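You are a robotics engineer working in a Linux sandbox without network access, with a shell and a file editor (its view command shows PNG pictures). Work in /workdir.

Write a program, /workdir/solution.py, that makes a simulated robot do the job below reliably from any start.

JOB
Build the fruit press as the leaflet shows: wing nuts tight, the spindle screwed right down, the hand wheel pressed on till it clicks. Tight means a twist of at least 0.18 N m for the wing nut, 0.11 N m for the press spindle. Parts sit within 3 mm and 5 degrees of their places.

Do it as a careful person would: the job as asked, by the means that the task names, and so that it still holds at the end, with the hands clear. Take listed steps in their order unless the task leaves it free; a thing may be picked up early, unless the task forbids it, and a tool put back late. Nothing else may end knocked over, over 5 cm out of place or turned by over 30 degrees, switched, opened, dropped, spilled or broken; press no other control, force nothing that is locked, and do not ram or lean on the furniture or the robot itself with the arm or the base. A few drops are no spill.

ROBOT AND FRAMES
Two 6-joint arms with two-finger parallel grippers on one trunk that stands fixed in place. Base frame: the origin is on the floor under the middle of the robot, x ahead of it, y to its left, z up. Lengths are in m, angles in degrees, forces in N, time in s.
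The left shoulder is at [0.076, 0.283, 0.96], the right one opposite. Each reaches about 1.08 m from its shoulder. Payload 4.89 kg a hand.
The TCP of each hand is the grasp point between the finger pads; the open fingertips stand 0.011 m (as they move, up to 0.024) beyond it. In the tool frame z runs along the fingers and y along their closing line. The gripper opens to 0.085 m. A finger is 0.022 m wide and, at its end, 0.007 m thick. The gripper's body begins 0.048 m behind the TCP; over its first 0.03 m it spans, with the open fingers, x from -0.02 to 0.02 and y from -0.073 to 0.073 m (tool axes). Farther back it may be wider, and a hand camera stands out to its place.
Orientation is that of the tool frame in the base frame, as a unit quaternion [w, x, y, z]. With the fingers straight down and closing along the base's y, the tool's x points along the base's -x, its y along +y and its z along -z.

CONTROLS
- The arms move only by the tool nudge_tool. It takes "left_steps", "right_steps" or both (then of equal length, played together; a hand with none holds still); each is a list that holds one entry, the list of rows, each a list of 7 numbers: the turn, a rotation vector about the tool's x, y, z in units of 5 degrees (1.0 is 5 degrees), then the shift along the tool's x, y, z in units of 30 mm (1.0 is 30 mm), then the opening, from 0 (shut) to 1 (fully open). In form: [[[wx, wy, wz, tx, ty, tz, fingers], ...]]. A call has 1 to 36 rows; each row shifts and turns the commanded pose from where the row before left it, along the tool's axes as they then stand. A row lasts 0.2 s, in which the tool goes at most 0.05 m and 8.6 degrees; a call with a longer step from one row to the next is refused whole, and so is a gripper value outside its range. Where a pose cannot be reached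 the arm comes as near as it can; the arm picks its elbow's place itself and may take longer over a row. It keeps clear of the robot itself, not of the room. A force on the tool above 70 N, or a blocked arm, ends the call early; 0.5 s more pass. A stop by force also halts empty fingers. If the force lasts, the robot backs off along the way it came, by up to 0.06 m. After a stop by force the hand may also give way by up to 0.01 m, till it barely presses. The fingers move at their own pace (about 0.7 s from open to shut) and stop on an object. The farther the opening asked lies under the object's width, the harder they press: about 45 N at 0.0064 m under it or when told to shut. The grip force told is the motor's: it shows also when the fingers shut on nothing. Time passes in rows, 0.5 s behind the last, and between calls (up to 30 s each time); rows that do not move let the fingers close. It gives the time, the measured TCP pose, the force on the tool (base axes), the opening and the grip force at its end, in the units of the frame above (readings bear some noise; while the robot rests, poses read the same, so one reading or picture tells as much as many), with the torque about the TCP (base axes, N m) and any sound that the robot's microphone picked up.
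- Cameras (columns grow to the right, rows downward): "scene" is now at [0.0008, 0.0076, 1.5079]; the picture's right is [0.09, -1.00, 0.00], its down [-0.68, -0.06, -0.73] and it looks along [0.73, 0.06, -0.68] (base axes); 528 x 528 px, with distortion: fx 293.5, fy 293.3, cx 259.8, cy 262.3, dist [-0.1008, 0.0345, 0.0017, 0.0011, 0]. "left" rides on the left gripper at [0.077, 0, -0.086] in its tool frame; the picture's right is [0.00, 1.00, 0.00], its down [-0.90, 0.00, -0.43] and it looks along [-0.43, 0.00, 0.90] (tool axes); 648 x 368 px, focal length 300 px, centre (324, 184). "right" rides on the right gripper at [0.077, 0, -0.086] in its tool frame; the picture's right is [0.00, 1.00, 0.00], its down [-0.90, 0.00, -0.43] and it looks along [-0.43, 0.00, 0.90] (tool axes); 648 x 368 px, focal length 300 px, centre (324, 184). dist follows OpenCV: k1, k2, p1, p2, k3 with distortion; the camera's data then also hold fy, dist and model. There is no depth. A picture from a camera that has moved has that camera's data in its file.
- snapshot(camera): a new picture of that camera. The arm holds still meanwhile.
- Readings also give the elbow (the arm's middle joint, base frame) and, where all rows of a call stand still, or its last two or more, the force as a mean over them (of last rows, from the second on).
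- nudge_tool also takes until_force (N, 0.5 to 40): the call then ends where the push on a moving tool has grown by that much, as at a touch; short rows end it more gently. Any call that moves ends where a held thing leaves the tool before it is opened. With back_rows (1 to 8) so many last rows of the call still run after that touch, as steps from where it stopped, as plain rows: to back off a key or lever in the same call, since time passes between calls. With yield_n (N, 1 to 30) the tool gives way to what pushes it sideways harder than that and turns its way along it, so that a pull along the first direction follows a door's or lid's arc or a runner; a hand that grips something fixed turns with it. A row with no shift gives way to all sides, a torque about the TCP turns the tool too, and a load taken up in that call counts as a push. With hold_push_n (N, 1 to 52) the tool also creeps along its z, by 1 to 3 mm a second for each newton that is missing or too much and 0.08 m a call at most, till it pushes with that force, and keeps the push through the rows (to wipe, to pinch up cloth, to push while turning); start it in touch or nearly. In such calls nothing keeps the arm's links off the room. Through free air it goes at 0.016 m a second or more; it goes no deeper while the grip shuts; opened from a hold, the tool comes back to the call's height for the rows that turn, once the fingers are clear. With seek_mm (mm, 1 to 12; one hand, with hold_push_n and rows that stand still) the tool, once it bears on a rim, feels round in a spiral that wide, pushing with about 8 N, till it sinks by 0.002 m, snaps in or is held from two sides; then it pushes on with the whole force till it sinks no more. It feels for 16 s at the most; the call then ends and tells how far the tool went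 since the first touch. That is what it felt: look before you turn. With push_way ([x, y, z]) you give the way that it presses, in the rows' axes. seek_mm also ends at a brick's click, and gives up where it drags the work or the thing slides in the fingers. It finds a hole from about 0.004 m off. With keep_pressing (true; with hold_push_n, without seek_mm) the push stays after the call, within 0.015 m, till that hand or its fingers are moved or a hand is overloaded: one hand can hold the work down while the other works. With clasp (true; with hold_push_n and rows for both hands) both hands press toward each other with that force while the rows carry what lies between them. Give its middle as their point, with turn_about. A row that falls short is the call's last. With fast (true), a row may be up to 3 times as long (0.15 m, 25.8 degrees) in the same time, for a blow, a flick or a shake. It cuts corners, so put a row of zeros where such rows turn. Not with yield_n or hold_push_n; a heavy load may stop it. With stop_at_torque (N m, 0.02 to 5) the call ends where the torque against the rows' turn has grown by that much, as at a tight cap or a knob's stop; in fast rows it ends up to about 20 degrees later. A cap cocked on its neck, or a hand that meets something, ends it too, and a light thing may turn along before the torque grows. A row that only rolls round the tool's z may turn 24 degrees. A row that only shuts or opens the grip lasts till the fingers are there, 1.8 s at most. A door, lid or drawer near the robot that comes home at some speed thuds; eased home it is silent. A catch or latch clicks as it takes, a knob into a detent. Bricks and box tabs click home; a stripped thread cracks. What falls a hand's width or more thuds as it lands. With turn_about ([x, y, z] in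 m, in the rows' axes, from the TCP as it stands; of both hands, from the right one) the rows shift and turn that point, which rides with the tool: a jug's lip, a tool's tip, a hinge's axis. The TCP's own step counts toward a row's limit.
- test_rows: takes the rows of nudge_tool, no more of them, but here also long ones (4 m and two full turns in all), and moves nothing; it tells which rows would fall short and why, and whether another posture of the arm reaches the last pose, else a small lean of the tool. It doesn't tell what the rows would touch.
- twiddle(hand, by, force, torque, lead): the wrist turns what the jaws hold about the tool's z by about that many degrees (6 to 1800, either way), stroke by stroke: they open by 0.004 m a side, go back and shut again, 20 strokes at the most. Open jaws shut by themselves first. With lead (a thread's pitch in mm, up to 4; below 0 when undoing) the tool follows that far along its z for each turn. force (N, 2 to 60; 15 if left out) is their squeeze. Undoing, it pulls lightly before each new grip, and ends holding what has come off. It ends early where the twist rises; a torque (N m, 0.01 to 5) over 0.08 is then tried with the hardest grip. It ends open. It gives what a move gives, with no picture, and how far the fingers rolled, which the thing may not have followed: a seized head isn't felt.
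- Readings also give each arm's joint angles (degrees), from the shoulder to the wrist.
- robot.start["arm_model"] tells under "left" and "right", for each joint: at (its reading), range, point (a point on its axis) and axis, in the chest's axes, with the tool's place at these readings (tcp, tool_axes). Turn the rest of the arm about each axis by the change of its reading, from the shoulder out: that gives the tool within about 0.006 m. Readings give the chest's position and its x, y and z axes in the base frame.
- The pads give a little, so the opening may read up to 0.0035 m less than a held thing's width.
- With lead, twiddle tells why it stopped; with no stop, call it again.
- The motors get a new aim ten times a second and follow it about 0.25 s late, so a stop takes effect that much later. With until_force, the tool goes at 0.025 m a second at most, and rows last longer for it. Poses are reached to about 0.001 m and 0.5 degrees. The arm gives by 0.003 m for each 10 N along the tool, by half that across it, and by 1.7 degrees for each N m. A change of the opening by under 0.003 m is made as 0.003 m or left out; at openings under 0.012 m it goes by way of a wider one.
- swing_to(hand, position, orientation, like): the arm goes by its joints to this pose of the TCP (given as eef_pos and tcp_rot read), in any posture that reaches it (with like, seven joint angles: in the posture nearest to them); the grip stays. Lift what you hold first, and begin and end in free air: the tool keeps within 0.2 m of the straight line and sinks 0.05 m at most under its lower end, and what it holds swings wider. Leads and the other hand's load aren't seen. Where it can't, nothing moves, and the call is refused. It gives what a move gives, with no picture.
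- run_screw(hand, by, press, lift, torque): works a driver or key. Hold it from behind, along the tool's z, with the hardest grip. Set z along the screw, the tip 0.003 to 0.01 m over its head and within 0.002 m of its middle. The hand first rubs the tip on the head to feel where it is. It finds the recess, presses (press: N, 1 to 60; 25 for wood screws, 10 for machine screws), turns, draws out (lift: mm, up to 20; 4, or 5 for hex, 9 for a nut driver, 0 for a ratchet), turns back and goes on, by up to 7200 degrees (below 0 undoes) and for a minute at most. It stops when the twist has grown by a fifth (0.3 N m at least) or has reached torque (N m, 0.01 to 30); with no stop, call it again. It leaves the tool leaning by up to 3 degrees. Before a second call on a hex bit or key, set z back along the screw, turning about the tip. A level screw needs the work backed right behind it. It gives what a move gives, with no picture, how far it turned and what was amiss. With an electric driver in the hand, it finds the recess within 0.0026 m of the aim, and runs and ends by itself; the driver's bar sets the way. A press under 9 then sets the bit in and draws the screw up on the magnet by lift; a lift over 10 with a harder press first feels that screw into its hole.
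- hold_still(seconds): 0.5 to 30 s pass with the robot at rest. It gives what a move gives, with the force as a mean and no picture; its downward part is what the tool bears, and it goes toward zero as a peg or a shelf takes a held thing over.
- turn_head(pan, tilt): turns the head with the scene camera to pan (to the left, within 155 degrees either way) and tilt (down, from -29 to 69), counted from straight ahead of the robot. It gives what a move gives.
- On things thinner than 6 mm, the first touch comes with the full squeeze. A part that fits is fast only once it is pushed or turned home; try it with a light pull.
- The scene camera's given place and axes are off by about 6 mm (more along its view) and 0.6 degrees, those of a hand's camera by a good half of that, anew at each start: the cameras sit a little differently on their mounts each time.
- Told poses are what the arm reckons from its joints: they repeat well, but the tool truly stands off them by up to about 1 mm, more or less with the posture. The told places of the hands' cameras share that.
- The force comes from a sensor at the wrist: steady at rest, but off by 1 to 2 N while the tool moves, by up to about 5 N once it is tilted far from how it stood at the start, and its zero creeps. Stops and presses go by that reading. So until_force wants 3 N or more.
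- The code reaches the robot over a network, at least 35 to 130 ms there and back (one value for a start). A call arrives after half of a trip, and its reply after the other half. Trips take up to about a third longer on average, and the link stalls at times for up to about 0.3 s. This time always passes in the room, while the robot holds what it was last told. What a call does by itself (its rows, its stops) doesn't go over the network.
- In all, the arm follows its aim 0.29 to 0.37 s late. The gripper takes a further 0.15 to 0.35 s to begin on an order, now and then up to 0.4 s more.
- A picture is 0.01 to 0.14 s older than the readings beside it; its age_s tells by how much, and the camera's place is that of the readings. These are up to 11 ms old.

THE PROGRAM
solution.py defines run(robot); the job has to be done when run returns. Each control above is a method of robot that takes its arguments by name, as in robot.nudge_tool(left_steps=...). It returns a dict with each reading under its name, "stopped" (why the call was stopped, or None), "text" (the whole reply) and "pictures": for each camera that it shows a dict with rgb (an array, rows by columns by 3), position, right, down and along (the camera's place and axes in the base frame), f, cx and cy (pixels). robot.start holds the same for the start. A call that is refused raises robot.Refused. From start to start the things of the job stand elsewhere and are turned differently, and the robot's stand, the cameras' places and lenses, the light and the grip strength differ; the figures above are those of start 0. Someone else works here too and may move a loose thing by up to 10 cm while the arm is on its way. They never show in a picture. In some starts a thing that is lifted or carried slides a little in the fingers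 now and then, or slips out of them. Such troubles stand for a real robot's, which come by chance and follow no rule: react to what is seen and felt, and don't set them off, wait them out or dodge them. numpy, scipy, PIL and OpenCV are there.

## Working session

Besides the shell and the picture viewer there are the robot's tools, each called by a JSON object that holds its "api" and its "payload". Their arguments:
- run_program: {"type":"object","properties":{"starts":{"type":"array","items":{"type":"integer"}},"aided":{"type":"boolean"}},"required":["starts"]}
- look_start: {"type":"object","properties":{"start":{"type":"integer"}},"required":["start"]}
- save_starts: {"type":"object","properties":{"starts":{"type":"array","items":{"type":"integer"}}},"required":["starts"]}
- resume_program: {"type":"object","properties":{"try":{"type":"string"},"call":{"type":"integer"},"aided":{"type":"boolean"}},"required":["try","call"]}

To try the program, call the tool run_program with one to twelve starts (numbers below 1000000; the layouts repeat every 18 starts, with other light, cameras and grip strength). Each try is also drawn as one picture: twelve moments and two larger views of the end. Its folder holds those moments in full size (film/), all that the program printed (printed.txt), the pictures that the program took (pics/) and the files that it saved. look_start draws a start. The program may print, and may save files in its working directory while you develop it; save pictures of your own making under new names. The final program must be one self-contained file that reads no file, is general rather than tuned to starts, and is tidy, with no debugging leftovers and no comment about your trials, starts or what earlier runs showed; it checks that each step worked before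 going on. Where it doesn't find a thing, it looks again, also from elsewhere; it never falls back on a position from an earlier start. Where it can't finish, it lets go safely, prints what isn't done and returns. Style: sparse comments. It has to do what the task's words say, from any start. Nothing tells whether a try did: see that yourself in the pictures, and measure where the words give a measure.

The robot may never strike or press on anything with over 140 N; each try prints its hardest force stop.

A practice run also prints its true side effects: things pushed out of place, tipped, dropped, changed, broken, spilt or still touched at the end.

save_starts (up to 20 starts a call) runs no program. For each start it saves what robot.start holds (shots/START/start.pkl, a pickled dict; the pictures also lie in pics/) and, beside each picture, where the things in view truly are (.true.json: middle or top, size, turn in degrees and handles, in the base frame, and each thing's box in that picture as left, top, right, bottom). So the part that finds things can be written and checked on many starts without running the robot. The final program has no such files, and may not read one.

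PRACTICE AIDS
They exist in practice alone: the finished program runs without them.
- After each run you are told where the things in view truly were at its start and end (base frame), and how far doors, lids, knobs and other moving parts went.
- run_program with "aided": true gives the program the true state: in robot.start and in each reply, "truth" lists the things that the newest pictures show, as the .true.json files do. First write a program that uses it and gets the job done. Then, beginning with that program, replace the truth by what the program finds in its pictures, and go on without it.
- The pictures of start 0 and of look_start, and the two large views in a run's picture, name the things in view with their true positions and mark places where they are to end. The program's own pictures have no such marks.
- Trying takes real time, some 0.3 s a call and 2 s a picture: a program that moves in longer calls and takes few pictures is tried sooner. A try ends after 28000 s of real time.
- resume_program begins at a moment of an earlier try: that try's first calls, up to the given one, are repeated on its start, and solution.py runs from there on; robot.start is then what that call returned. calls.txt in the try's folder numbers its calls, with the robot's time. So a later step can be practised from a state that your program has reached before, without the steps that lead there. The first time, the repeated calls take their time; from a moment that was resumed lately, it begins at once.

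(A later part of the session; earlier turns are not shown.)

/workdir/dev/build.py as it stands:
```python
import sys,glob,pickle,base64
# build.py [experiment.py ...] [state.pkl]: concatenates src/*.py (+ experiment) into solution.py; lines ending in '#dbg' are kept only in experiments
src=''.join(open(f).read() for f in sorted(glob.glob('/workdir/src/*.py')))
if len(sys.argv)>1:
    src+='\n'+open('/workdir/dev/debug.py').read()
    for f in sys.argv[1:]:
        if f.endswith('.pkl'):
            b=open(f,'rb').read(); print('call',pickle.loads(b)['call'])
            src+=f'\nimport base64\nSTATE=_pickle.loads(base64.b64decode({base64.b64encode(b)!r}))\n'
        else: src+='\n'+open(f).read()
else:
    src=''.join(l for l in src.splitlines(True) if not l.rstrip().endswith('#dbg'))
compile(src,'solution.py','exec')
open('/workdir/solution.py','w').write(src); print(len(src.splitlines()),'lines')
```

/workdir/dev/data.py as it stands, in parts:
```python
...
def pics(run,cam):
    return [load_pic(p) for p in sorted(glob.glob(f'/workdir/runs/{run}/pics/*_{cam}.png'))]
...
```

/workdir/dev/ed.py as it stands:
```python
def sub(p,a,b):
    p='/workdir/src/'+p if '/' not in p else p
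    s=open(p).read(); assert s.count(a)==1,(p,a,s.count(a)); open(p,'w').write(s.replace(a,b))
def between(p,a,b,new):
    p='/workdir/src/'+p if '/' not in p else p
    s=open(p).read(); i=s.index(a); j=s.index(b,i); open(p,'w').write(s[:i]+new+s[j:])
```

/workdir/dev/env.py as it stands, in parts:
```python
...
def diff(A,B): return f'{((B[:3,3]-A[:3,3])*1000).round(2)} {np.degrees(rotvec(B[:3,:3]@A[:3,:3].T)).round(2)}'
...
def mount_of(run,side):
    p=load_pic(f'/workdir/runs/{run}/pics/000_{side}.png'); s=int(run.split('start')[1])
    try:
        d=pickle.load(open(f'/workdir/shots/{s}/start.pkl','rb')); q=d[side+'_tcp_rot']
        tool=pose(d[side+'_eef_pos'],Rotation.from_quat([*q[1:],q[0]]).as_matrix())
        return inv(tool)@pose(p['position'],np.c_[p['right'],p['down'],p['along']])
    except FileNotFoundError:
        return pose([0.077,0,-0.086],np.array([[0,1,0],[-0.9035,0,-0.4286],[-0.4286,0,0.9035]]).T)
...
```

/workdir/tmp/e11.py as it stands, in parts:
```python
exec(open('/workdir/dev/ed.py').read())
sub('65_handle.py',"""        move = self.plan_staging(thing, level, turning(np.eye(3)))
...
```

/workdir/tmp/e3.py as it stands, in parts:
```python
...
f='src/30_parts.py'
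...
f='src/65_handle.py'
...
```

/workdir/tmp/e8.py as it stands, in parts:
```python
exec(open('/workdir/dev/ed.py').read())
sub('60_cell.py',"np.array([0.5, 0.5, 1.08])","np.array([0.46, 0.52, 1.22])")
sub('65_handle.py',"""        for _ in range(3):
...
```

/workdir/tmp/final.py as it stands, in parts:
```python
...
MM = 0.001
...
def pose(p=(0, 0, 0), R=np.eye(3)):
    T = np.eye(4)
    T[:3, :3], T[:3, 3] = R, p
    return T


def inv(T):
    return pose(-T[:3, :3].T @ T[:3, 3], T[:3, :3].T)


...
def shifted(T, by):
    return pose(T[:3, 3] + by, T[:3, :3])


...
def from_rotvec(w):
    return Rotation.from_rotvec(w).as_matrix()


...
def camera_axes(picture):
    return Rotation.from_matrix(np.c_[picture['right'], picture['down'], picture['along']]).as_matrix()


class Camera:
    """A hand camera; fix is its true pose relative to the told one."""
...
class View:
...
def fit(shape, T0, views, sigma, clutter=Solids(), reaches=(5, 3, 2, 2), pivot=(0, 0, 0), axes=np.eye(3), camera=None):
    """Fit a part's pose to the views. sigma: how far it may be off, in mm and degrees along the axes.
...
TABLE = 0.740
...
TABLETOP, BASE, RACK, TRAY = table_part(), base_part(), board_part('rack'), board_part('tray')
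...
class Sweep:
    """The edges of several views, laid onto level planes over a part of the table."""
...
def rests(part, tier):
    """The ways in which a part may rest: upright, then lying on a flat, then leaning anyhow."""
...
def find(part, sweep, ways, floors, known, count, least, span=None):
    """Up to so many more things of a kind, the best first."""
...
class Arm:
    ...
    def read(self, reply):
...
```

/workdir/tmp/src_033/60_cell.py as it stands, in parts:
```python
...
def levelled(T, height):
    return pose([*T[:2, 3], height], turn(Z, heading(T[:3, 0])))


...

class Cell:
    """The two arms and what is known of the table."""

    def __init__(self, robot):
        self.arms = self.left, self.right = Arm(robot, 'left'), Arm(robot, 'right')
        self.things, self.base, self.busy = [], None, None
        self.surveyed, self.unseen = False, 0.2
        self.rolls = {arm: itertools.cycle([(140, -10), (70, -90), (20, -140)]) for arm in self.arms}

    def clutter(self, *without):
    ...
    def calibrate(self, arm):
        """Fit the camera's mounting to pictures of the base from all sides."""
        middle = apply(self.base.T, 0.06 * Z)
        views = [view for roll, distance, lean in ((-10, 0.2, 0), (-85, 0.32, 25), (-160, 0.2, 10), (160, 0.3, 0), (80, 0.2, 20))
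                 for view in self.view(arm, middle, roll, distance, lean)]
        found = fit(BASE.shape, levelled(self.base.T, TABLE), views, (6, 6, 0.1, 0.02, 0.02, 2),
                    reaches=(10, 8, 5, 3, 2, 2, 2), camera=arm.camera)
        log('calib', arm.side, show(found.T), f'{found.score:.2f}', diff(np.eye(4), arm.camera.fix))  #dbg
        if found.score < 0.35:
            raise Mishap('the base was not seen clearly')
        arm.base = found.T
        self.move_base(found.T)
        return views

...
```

```bash
cd /workdir; cat dev/ed.py; cat > tmp/e1.py <<'E'
exec(open('/workdir/dev/ed.py').read())
sub('60_cell.py','''        found = fit(BASE.shape, levelled(self.base.T, TABLE), views, (6, 6, 0.1, 0.02, 0.02, 2),
                    reaches=(10, 8, 5, 3, 2, 2, 2), camera=arm.camera)
''','''        found = fit_mounting(arm.camera, levelled(self.base.T, TABLE), views)
''')
sub('60_cell.py','''class Cell:
''','''def fit_mounting(camera, T, views):
    """Fit the base's pose and the camera's mounting together, from several first guesses of both."""
    offsets = [np.r_[xy, 0] * 8 * MM for xy in itertools.product((0, -1, 1), repeat=2)]
    fits = []
    for lens, place in itertools.product(offsets, repeat=2):
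        camera.fix = pose(lens)
        found = fit(BASE.shape, shifted(T, place), views, (6, 6, 0.1, 0.02, 0.02, 2),
                    reaches=(10, 8, 5, 3, 2, 2, 2), camera=camera)
        fits.append((found, camera.fix))
        if found.score > 0.65:
            break
    found, camera.fix = max(fits, key=lambda entry: entry[0].score)
    return found


class Cell:
''')
E
python tmp/e1.py
cat > tmp/c3.py <<'E'
exec(open('/workdir/dev/env.py').read())
from multiprocessing import Pool
def one(s):
    out=[]
    run=f'033_start{s}'
    M=mount_of(run,'left'); P=pics(run,'left')[1:9]; cam=Camera()
    rng=np.random.default_rng(s)
    def mk(E):
        V=[]
        for p in P:
            C=pose(p['position'],np.c_[p['right'],p['down'],p['along']])
            V.append(View(p,cam,pose(C[:3,3],camera_axes(p))@E,C@inv(M),0.0853))
        return V
    ref=None
    for k in range(5):
        cam.fix=np.eye(4)
        E=np.eye(4) if k==0 else ref[1]@pose(rng.normal(0,6*MM,3),from_rotvec(np.radians(rng.normal(0,0.5,3))))
        V=mk(E)
        res=find(BASE, Sweep(V[:3], (0.55, -0.45), (1.1, 0.5), 1.5 * MM), rests(BASE, 0), [TABLE], [], 1, 0.25, (-90, 90))
        if not res: out.append(f'{s} {k} not found'); continue
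        old=fit(BASE.shape, levelled(res[0].T, TABLE), V[3:], (6, 6, 0.1, 0.02, 0.02, 2), reaches=(10, 8, 5, 3, 2, 2, 2), camera=cam)
        t=time.time(); f=fit_mounting(cam,levelled(res[0].T,TABLE),V[3:]); t=time.time()-t
        ref=ref or (f.T,cam.fix)
        out.append(f'{s} {k} find {res[0].score:.2f} old {old.score:.2f} new {f.score:.2f} {t:.1f}s fix {diff(np.eye(4),cam.fix)} base {diff(ref[0],f.T)}')
    return '\n'.join(out)
import os; print(os.cpu_count())
with Pool(4) as p:
    for o in p.imap(one,range(100,110)): print(o,flush=True)
E
OMP_NUM_THREADS=1 OPENBLAS_NUM_THREADS=1 timeout 280 python tmp/c3.py
```

```text
def sub(p,a,b):
    p='/workdir/src/'+p if '/' not in p else p
    s=open(p).read(); assert s.count(a)==1,(p,a,s.count(a)); open(p,'w').write(s.replace(a,b))
def between(p,a,b,new):
    p='/workdir/src/'+p if '/' not in p else p
    s=open(p).read(); i=s.index(a); j=s.index(b,i); open(p,'w').write(s[:i]+new+s[j:])
2
100 0 find 0.49 old 0.73 new 0.73 0.6s fix [2.1  1.91 0.7 ] [-0.05 -0.04  0.46] base [0. 0. 0.] [0. 0. 0.]
100 1 find 0.69 old 0.24 new 0.73 1.3s fix [ 7.19 -1.83 -4.74] [-0.27  0.4  -0.35] base [ 0.01 -0.02 -0.  ] [ 0.01 -0.   -0.2 ]
100 2 find 0.58 old 0.26 new 0.73 10.9s fix [-4.3  -4.24 -4.51] [-0.54 -1.08  0.28] base [-0.  0. -0.] [-0.   -0.    0.03]
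100 3 find 0.60 old 0.73 new 0.73 0.4s fix [  0.09 -10.4    8.04] [-0.15  0.27  0.1 ] base [ 0.01 -0.01  0.01] [ 0.  -0.  -0.1]
100 4 find 0.57 old 0.24 new 0.73 2.6s fix [-2.75 11.39  6.1 ] [0.68 0.08 0.39] base [ 0. -0.  0.] [ 0.    0.   -0.05]
101 0 find 0.73 old 0.80 new 0.80 0.4s fix [-0.52  1.6   7.69] [-0.06 -0.09  0.  ] base [0. 0. 0.] [0. 0. 0.]
101 1 find 0.54 old 0.26 new 0.80 9.0s fix [ 4.77 12.13 -3.69] [-0.38  0.15 -0.16] base [-0.   -0.   -0.01] [ 0.   -0.   -0.02]
101 2 find 0.49 old 0.28 new 0.80 1.9s fix [-10.01  -6.28  -4.12] [-0.34  0.35 -0.39] base [-0.   -0.   -0.02] [ 0.   -0.   -0.11]
101 3 find 0.76 old 0.25 new 0.80 1.1s fix [9.93 1.7  2.64] [ 0.84  0.04 -0.73] base [-0.01 -0.   -0.  ] [ 0.  -0.  -0.1]
101 4 find 0.62 old 0.26 new 0.80 2.0s fix [2.   7.24 0.51] [-0.43 -0.09 -0.01] base [ 0.   -0.   -0.01] [-0.    0.    0.01]
102 0 find 0.81 old 0.83 new 0.83 0.4s fix [ 1.24 -1.6  -4.7 ] [-0.12  0.08 -0.07] base [0. 0. 0.] [0. 0. 0.]
102 1 find 0.44 old 0.23 new 0.29 29.2s fix [ 3.48 -7.37 -2.94] [ 0.39  0.36 -0.17] base [9.46 4.56 0.17] [-0.01 -0.01 -0.24]
102 2 find 0.68 old 0.83 new 0.83 0.4s fix [-0.13 -6.85 11.74] [-1.04 -0.87  0.61] base [-0.01 -0.01  0.02] [-0.01  0.    0.12]
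102 3 find 0.59 old 0.26 new 0.83 2.7s fix [1.72 3.67 2.17] [-0.5   0.26  0.4 ] base [-0. -0.  0.] [-0.    0.    0.05]
102 4 find 0.53 old 0.83 new 0.83 0.4s fix [-4.27 -8.33  2.4 ] [-0.17  0.63 -0.46] base [0.01 0.01 0.  ] [ 0.01 -0.   -0.09]
103 0 find 0.71 old 0.82 new 0.82 0.4s fix [ 2.02 -1.1  -1.29] [ 0.04 -0.18  0.19] base [0. 0. 0.] [0. 0. 0.]
103 1 find 0.73 old 0.26 new 0.82 0.8s fix [-6.74  7.59 -3.86] [ 0.59 -0.52  0.73] base [-0. -0. -0.] [-0.    0.    0.06]
103 2 find 0.38 old 0.24 new 0.82 29.0s fix [ 4.48  3.81 12.53] [-0.42  0.76  0.63] base [-0.   -0.    0.01] [-0.   -0.    0.02]
103 3 find 0.72 old 0.82 new 0.82 0.4s fix [ 3.43 -4.3   4.94] [-0.98  0.01  0.15] base [ 0. -0.  0.] [ 0. -0. -0.]
103 4 find 0.46 old 0.81 new 0.81 0.4s fix [-2.46  0.76  6.34] [ 0.27 -0.14 -0.67] base [0.01 0.01 0.  ] [ 0.01 -0.   -0.13]
104 0 find 0.82 old 0.83 new 0.83 0.3s fix [0.92 2.69 0.07] [ 0.28  0.01 -0.08] base [0. 0. 0.] [0. 0. 0.]
104 1 find 0.84 old 0.83 new 0.83 0.4s fix [-3.31 -3.3   3.73] [ 0.02 -0.01 -0.03] base [ 0. -0.  0.] [ 0.   -0.    0.01]
104 2 find 0.59 old 0.26 new 0.30 32.8s fix [-6.93 -1.56  0.15] [ 0.23 -0.17 -0.87] base [-1.22  7.89  0.02] [0.01 0.   1.2 ]
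104 3 find 0.65 old 0.28 new 0.83 1.9s fix [ 0.39 -5.22 -4.61] [ 0.49 -0.86 -0.18] base [-0. -0.  0.] [-0.    0.    0.05]
104 4 find 0.68 old 0.31 new 0.83 1.6s fix [ -5.55  -1.92 -10.26] [ 0.18  0.27 -0.16] base [ 0.01  0.   -0.01] [ 0.   -0.   -0.04]
105 0 find 0.70 old 0.73 new 0.73 0.2s fix [-1.76  0.01 -6.66] [ 0.16 -0.19  0.31] base [0. 0. 0.] [0. 0. 0.]
105 1 find 0.47 old 0.23 new 0.73 2.3s fix [  0.48  -7.46 -11.93] [ 0.04  0.07 -0.41] base [ 0.    0.01 -0.  ] [ 0.   -0.   -0.13]
105 2 find 0.39 old 0.73 new 0.73 0.4s fix [-0.48 -4.81 -9.59] [-0.26 -0.47  1.  ] base [ 0.   -0.02  0.  ] [-0.01  0.    0.17]
105 3 find 0.64 old 0.73 new 0.73 0.4s fix [-5.98  0.92  5.66] [0.08 0.54 0.59] base [-0.    0.01  0.  ] [ 0.   -0.   -0.01]
105 4 find 0.53 old 0.25 new 0.73 2.9s fix [11.86  3.69  8.27] [ 0.38 -0.35 -0.02] base [-0.   -0.    0.02] [-0.  0. -0.]
106 0 find 0.59 old 0.75 new 0.75 0.3s fix [-0.65  6.17  4.44] [ 0.04  0.16 -0.28] base [0. 0. 0.] [0. 0. 0.]
106 1 find 0.56 old 0.26 new 0.75 0.9s fix [-5.57 -1.93 -2.99] [ 0.1  -0.38  0.54] base [-0.01  0.02 -0.  ] [-0.01  0.    0.24]
106 2 find 0.60 old 0.75 new 0.75 0.4s fix [-6.51  1.72  1.22] [0.54 0.77 0.21] base [ 0. -0. -0.] [-0.   -0.    0.02]
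106 3 find 0.66 old 0.75 new 0.75 0.3s fix [-4.28 -1.67 -5.12] [ 0.13 -0.08  0.01] base [ 0.    0.01 -0.  ] [-0.    0.    0.07]
106 4 find 0.55 old 0.26 new 0.75 1.3s fix [6.26 0.73 2.75] [-0.37  0.16 -0.05] base [-0.    0.01  0.  ] [-0.    0.    0.09]
107 0 find 0.62 old 0.27 new 0.80 2.8s fix [-2.78  7.59  5.2 ] [-0.11  0.18  0.  ] base [0. 0. 0.] [0. 0. 0.]
107 1 find 0.49 old 0.24 new 0.28 27.9s fix [-5.41  5.54 -3.34] [-0.73 -0.2   0.82] base [-9.91 -3.08  0.2 ] [-0.01 -0.01 -1.54]
107 2 find 0.47 old 0.26 new 0.80 2.7s fix [ 3.08 -9.57  2.65] [ 0.3  -0.8  -0.64] base [-0. -0.  0.] [ 0.   -0.   -0.01]
107 3 find 0.43 old 0.26 new 0.28 14.9s fix [-8.58  4.95  6.21] [-0.27  0.22 -0.09] base [-10.73  -4.15   0.23] [ 0.01 -0.02  0.81]
107 4 find 0.77 old 0.29 new 0.80 0.4s fix [-7.74 -3.37  3.06] [ 0.07 -0.1   0.23] base [0.   0.01 0.  ] [-0.    0.    0.05]
108 0 find 0.79 old 0.82 new 0.82 0.4s fix [-2.07 -1.98 -1.14] [-0.07  0.22 -0.22] base [0. 0. 0.] [0. 0. 0.]
108 1 find 0.40 old 0.24 new 0.27 27.6s fix [-5.05  4.56 -9.57] [ 0.55 -0.81  0.23] base [9.57 7.38 0.05] [-0.    0.   -0.81]
108 2 find 0.62 old 0.28 new 0.82 11.7s fix [11.28  1.3  -4.24] [-1.25  0.21 -0.48] base [-0. -0. -0.] [-0.    0.    0.01]
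108 3 find 0.39 old 0.28 new 0.82 0.6s fix [  3.32  -6.22 -15.13] [-0.76  0.79  0.5 ] base [ 0.   -0.01 -0.01] [-0.   0.   0.1]
108 4 find 0.47 old 0.27 new 0.82 14.4s fix [9.06 2.78 8.46] [-1.09 -0.13 -1.16] base [0.   0.01 0.01] [ 0.   -0.   -0.09]
109 0 find 0.63 old 0.85 new 0.85 0.5s fix [ 4.3  -2.3   7.49] [ 0.05  0.49 -0.07] base [0. 0. 0.] [0. 0. 0.]
109 1 find 0.58 old 0.28 new 0.85 5.4s fix [-5.05 -6.71 -0.11] [ 0.63 -0.37 -0.2 ] base [-0. -0. -0.] [-0.  0.  0.]
109 2 find 0.58 old 0.85 new 0.85 0.4s fix [1.31 0.33 1.36] [-0.15 -0.09  0.39] base [-0.01 -0.   -0.  ] [-0.    0.    0.06]
109 3 find 0.66 old 0.85 new 0.85 0.4s fix [-0.53  3.91  7.44] [ 0.03 -0.44 -0.19] base [-0. -0.  0.] [-0.    0.    0.01]
109 4 find 0.54 old 0.30 new 0.85 0.8s fix [-2.48 -8.41 -3.64] [-0.07  0.04 -0.69] base [ 0.01  0.   -0.01] [ 0.   -0.   -0.05]
```

```bash
cd /workdir; ls runs/033_start100 runs/033_start100/film; python - <<'E'
import cv2,glob,numpy as np
ims=[]
for s in (100,101,102,103,104,105,106,108,109):
    fs=glob.glob(f'runs/033_start{s}/pics/*_left.png')+glob.glob(f'runs/033_start{s}/pics/*_right.png')
    f=sorted(fs,key=lambda f:int(f.split('/')[-1].split('_')[0]))[-1]
    im=np.ascontiguousarray(cv2.imread(f)[::-1,::-1]); cv2.putText(im,str(s),(5,25),0,0.8,(0,255,255),2); ims.append(im)
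cv2.imwrite('tmp/b.png',np.vstack([np.hstack(ims[i:i+3]) for i in (0,3,6)]))
E
```

```text
runs/033_start100:
calls.txt
film
film.png
pics
printed.txt
solution.py

runs/033_start100/film:
00_0s.png
01_59s.png
02_106s.png
03_192s.png
04_295s.png
05_470s.png
06_652s.png
07_961s.png
08_1123s.png
09_1386s.png
10_1620s.png
11_2005s.png
```

View /workdir/tmp/b.png

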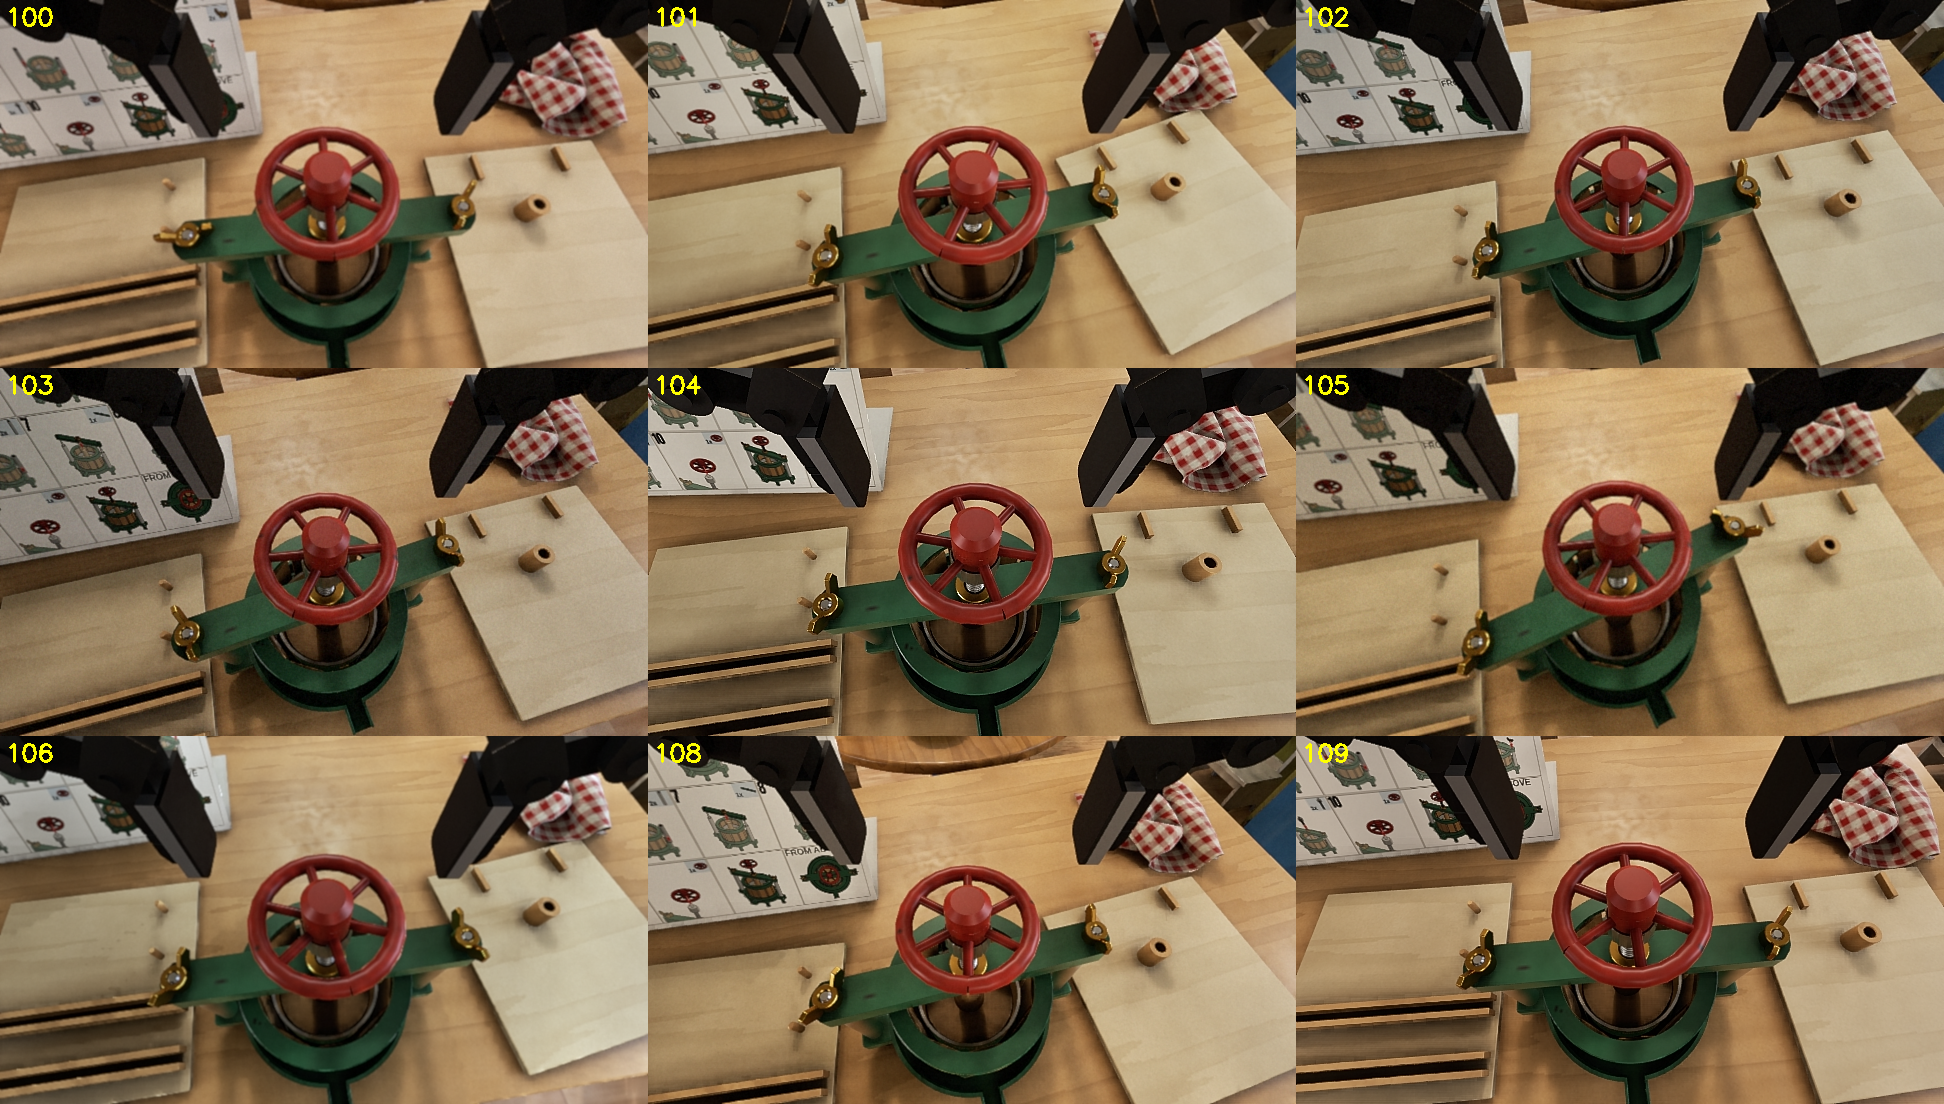

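```bash
cd /workdir; cat > tmp/e2.py <<'E'
exec(open('/workdir/dev/ed.py').read())
between('60_cell.py','def fit_mounting','class Cell:','''def fit_mounting(camera, T, views):
    """Fit the base's pose and the camera's mounting together, from ever wider first guesses of both."""
    fits = []
    for right, down, x, y in sorted(itertools.product(np.arange(-2, 3) * 8 * MM, repeat=4), key=np.linalg.norm):
        camera.fix = pose([right, down, 0])
        found = fit(BASE.shape, shifted(T, np.array([x, y, 0])), views, (6, 6, 0.1, 0.02, 0.02, 2),
                    reaches=(10, 8, 5, 3, 2, 2, 2), camera=camera)
        fits.append((found, camera.fix))
        if found.score > 0.6:
            break
    found, camera.fix = max(fits, key=lambda entry: entry[0].score)
    return found


''')
E
python tmp/e2.py; sed -i 's/range(100,110)/(107,102,104,108)/; s/Pool(4)/Pool(2)/' tmp/c3.py
OMP_NUM_THREADS=1 OPENBLAS_NUM_THREADS=1 timeout 200 python tmp/c3.py; ls shots | tr '\n' ' '; ls runs | sed 's/.*start//' | sort -nu | tr '\n' ' '
```

```text
2
107 0 find 0.62 old 0.27 new 0.80 1.2s fix [-2.78  7.59  5.2 ] [-0.11  0.18  0.  ] base [0. 0. 0.] [0. 0. 0.]
107 1 find 0.49 old 0.24 new 0.80 17.6s fix [-2.02 11.35  0.12] [-0.89  0.7  -0.24] base [-0.   -0.01 -0.01] [ 0.   -0.   -0.06]
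107 2 find 0.47 old 0.26 new 0.80 0.5s fix [ 3.08 -9.57  2.65] [ 0.3  -0.8  -0.64] base [-0. -0.  0.] [ 0.   -0.   -0.01]
107 3 find 0.43 old 0.26 new 0.80 17.6s fix [ 1.5  12.07  9.94] [-0.23 -0.17  0.59] base [0.01 0.02 0.  ] [-0.    0.    0.13]
107 4 find 0.77 old 0.29 new 0.80 0.3s fix [-7.74 -3.37  3.06] [ 0.07 -0.1   0.23] base [0.   0.01 0.  ] [-0.    0.    0.05]
102 0 find 0.81 old 0.83 new 0.83 0.2s fix [ 1.24 -1.6  -4.7 ] [-0.12  0.08 -0.07] base [0. 0. 0.] [0. 0. 0.]
102 1 find 0.44 old 0.23 new 0.83 16.3s fix [ -3.69 -12.88  -5.84] [ 0.54  0.26 -0.38] base [0.   0.01 0.  ] [ 0.   -0.   -0.06]
102 2 find 0.68 old 0.83 new 0.83 0.2s fix [-0.13 -6.85 11.74] [-1.04 -0.87  0.61] base [-0.01 -0.01  0.02] [-0.01  0.    0.12]
102 3 find 0.59 old 0.26 new 0.83 1.1s fix [1.72 3.67 2.17] [-0.5   0.26  0.4 ] base [-0. -0.  0.] [-0.    0.    0.05]
102 4 find 0.53 old 0.83 new 0.83 0.2s fix [-4.27 -8.33  2.4 ] [-0.17  0.63 -0.46] base [0.01 0.01 0.  ] [ 0.01 -0.   -0.09]
104 0 find 0.82 old 0.83 new 0.83 0.2s fix [0.92 2.69 0.07] [ 0.28  0.01 -0.08] base [0. 0. 0.] [0. 0. 0.]
104 1 find 0.84 old 0.83 new 0.83 0.2s fix [-3.31 -3.3   3.73] [ 0.02 -0.01 -0.03] base [ 0. -0.  0.] [ 0.   -0.    0.01]
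104 2 find 0.59 old 0.26 new 0.83 15.6s fix [-13.08   1.68   1.64] [ 0.24 -0.52  0.17] base [-0. -0. -0.] [-0.    0.    0.04]
104 3 find 0.65 old 0.28 new 0.83 2.6s fix [ 0.39 -5.22 -4.61] [ 0.49 -0.86 -0.18] base [-0. -0.  0.] [-0.    0.    0.05]
104 4 find 0.68 old 0.31 new 0.83 0.5s fix [ -5.55  -1.92 -10.26] [ 0.18  0.27 -0.16] base [ 0.01  0.   -0.01] [ 0.   -0.   -0.05]
108 0 find 0.79 old 0.82 new 0.82 0.2s fix [-2.07 -1.98 -1.14] [-0.07  0.22 -0.22] base [0. 0. 0.] [0. 0. 0.]
108 1 find 0.40 old 0.24 new 0.82 53.0s fix [-17.3   -0.09 -12.17] [ 0.58 -0.38 -0.49] base [ 0.    0.01 -0.01] [ 0.   -0.   -0.06]
108 2 find 0.62 old 0.28 new 0.82 10.0s fix [11.28  1.3  -4.24] [-1.25  0.21 -0.48] base [-0. -0. -0.] [-0.    0.    0.01]
108 3 find 0.39 old 0.28 new 0.82 1.1s fix [  3.32  -6.22 -15.13] [-0.76  0.79  0.5 ] base [ 0.   -0.01 -0.01] [-0.   0.   0.1]
108 4 find 0.47 old 0.27 new 0.82 11.0s fix [9.06 2.78 8.46] [-1.09 -0.13 -1.16] base [0.   0.01 0.01] [ 0.   -0.   -0.09]
0 1 10 11 12 13 14 15 16 17 2 3 4 5 6 7 8 9 0 1 2 3 4 5 6 7 8 9 10 11 12 13 14 15 16 17 18 19 20 22 27 28 29 34 100 101 102 103 104 105 106 107 108 109 
```

```bash
cd /workdir; cmp solution.py runs/033_start107/solution.py && echo same; grep -n "def fit_mounting" -A14 src/60_cell.py; ls runs | tail -3
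```

```text
same
25:def fit_mounting(camera, T, views):
26-    """Fit the base's pose and the camera's mounting together, from ever wider first guesses of both."""
27-    fits = []
28-    for right, down, x, y in sorted(itertools.product(np.arange(-2, 3) * 8 * MM, repeat=4), key=np.linalg.norm):
29-        camera.fix = pose([right, down, 0])
30-        found = fit(BASE.shape, shifted(T, np.array([x, y, 0])), views, (6, 6, 0.1, 0.02, 0.02, 2),
31-                    reaches=(10, 8, 5, 3, 2, 2, 2), camera=camera)
32-        fits.append((found, camera.fix))
33-        if found.score > 0.6:
34-            break
35-    found, camera.fix = max(fits, key=lambda entry: entry[0].score)
36-    return found
37-
38-
39-class Cell:
033_start107
033_start108
033_start109
```

```bash
cd /workdir; python dev/build.py; cp solution.py tmp/final.py; python tmp/unused.py; diff runs/033_start107/solution.py solution.py; python -c "import solution; print(solution.run)"; rm -rf tmp/src_034; cp -r src tmp/src_034
```

```text
2032 lines
def run
undefined set()
[] longest [131, 131, 132, 132, 133, 134, 134, 135, 137, 137, 138, 138]
1041a1042,1055
> def fit_mounting(camera, T, views):
>     """Fit the base's pose and the camera's mounting together, from ever wider first guesses of both."""
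>     fits = []
>     for right, down, x, y in sorted(itertools.product(np.arange(-2, 3) * 8 * MM, repeat=4), key=np.linalg.norm):
>         camera.fix = pose([right, down, 0])
>         found = fit(BASE.shape, shifted(T, np.array([x, y, 0])), views, (6, 6, 0.1, 0.02, 0.02, 2),
>                     reaches=(10, 8, 5, 3, 2, 2, 2), camera=camera)
>         fits.append((found, camera.fix))
>         if found.score > 0.6:
>             break
>     found, camera.fix = max(fits, key=lambda entry: entry[0].score)
>     return found
> 
> 
1182,1183c1196
<         found = fit(BASE.shape, levelled(self.base.T, TABLE), views, (6, 6, 0.1, 0.02, 0.02, 2),
<                     reaches=(10, 8, 5, 3, 2, 2, 2), camera=arm.camera)
---
>         found = fit_mounting(arm.camera, levelled(self.base.T, TABLE), views)
<function run at 0x7f467a9d7920>
```

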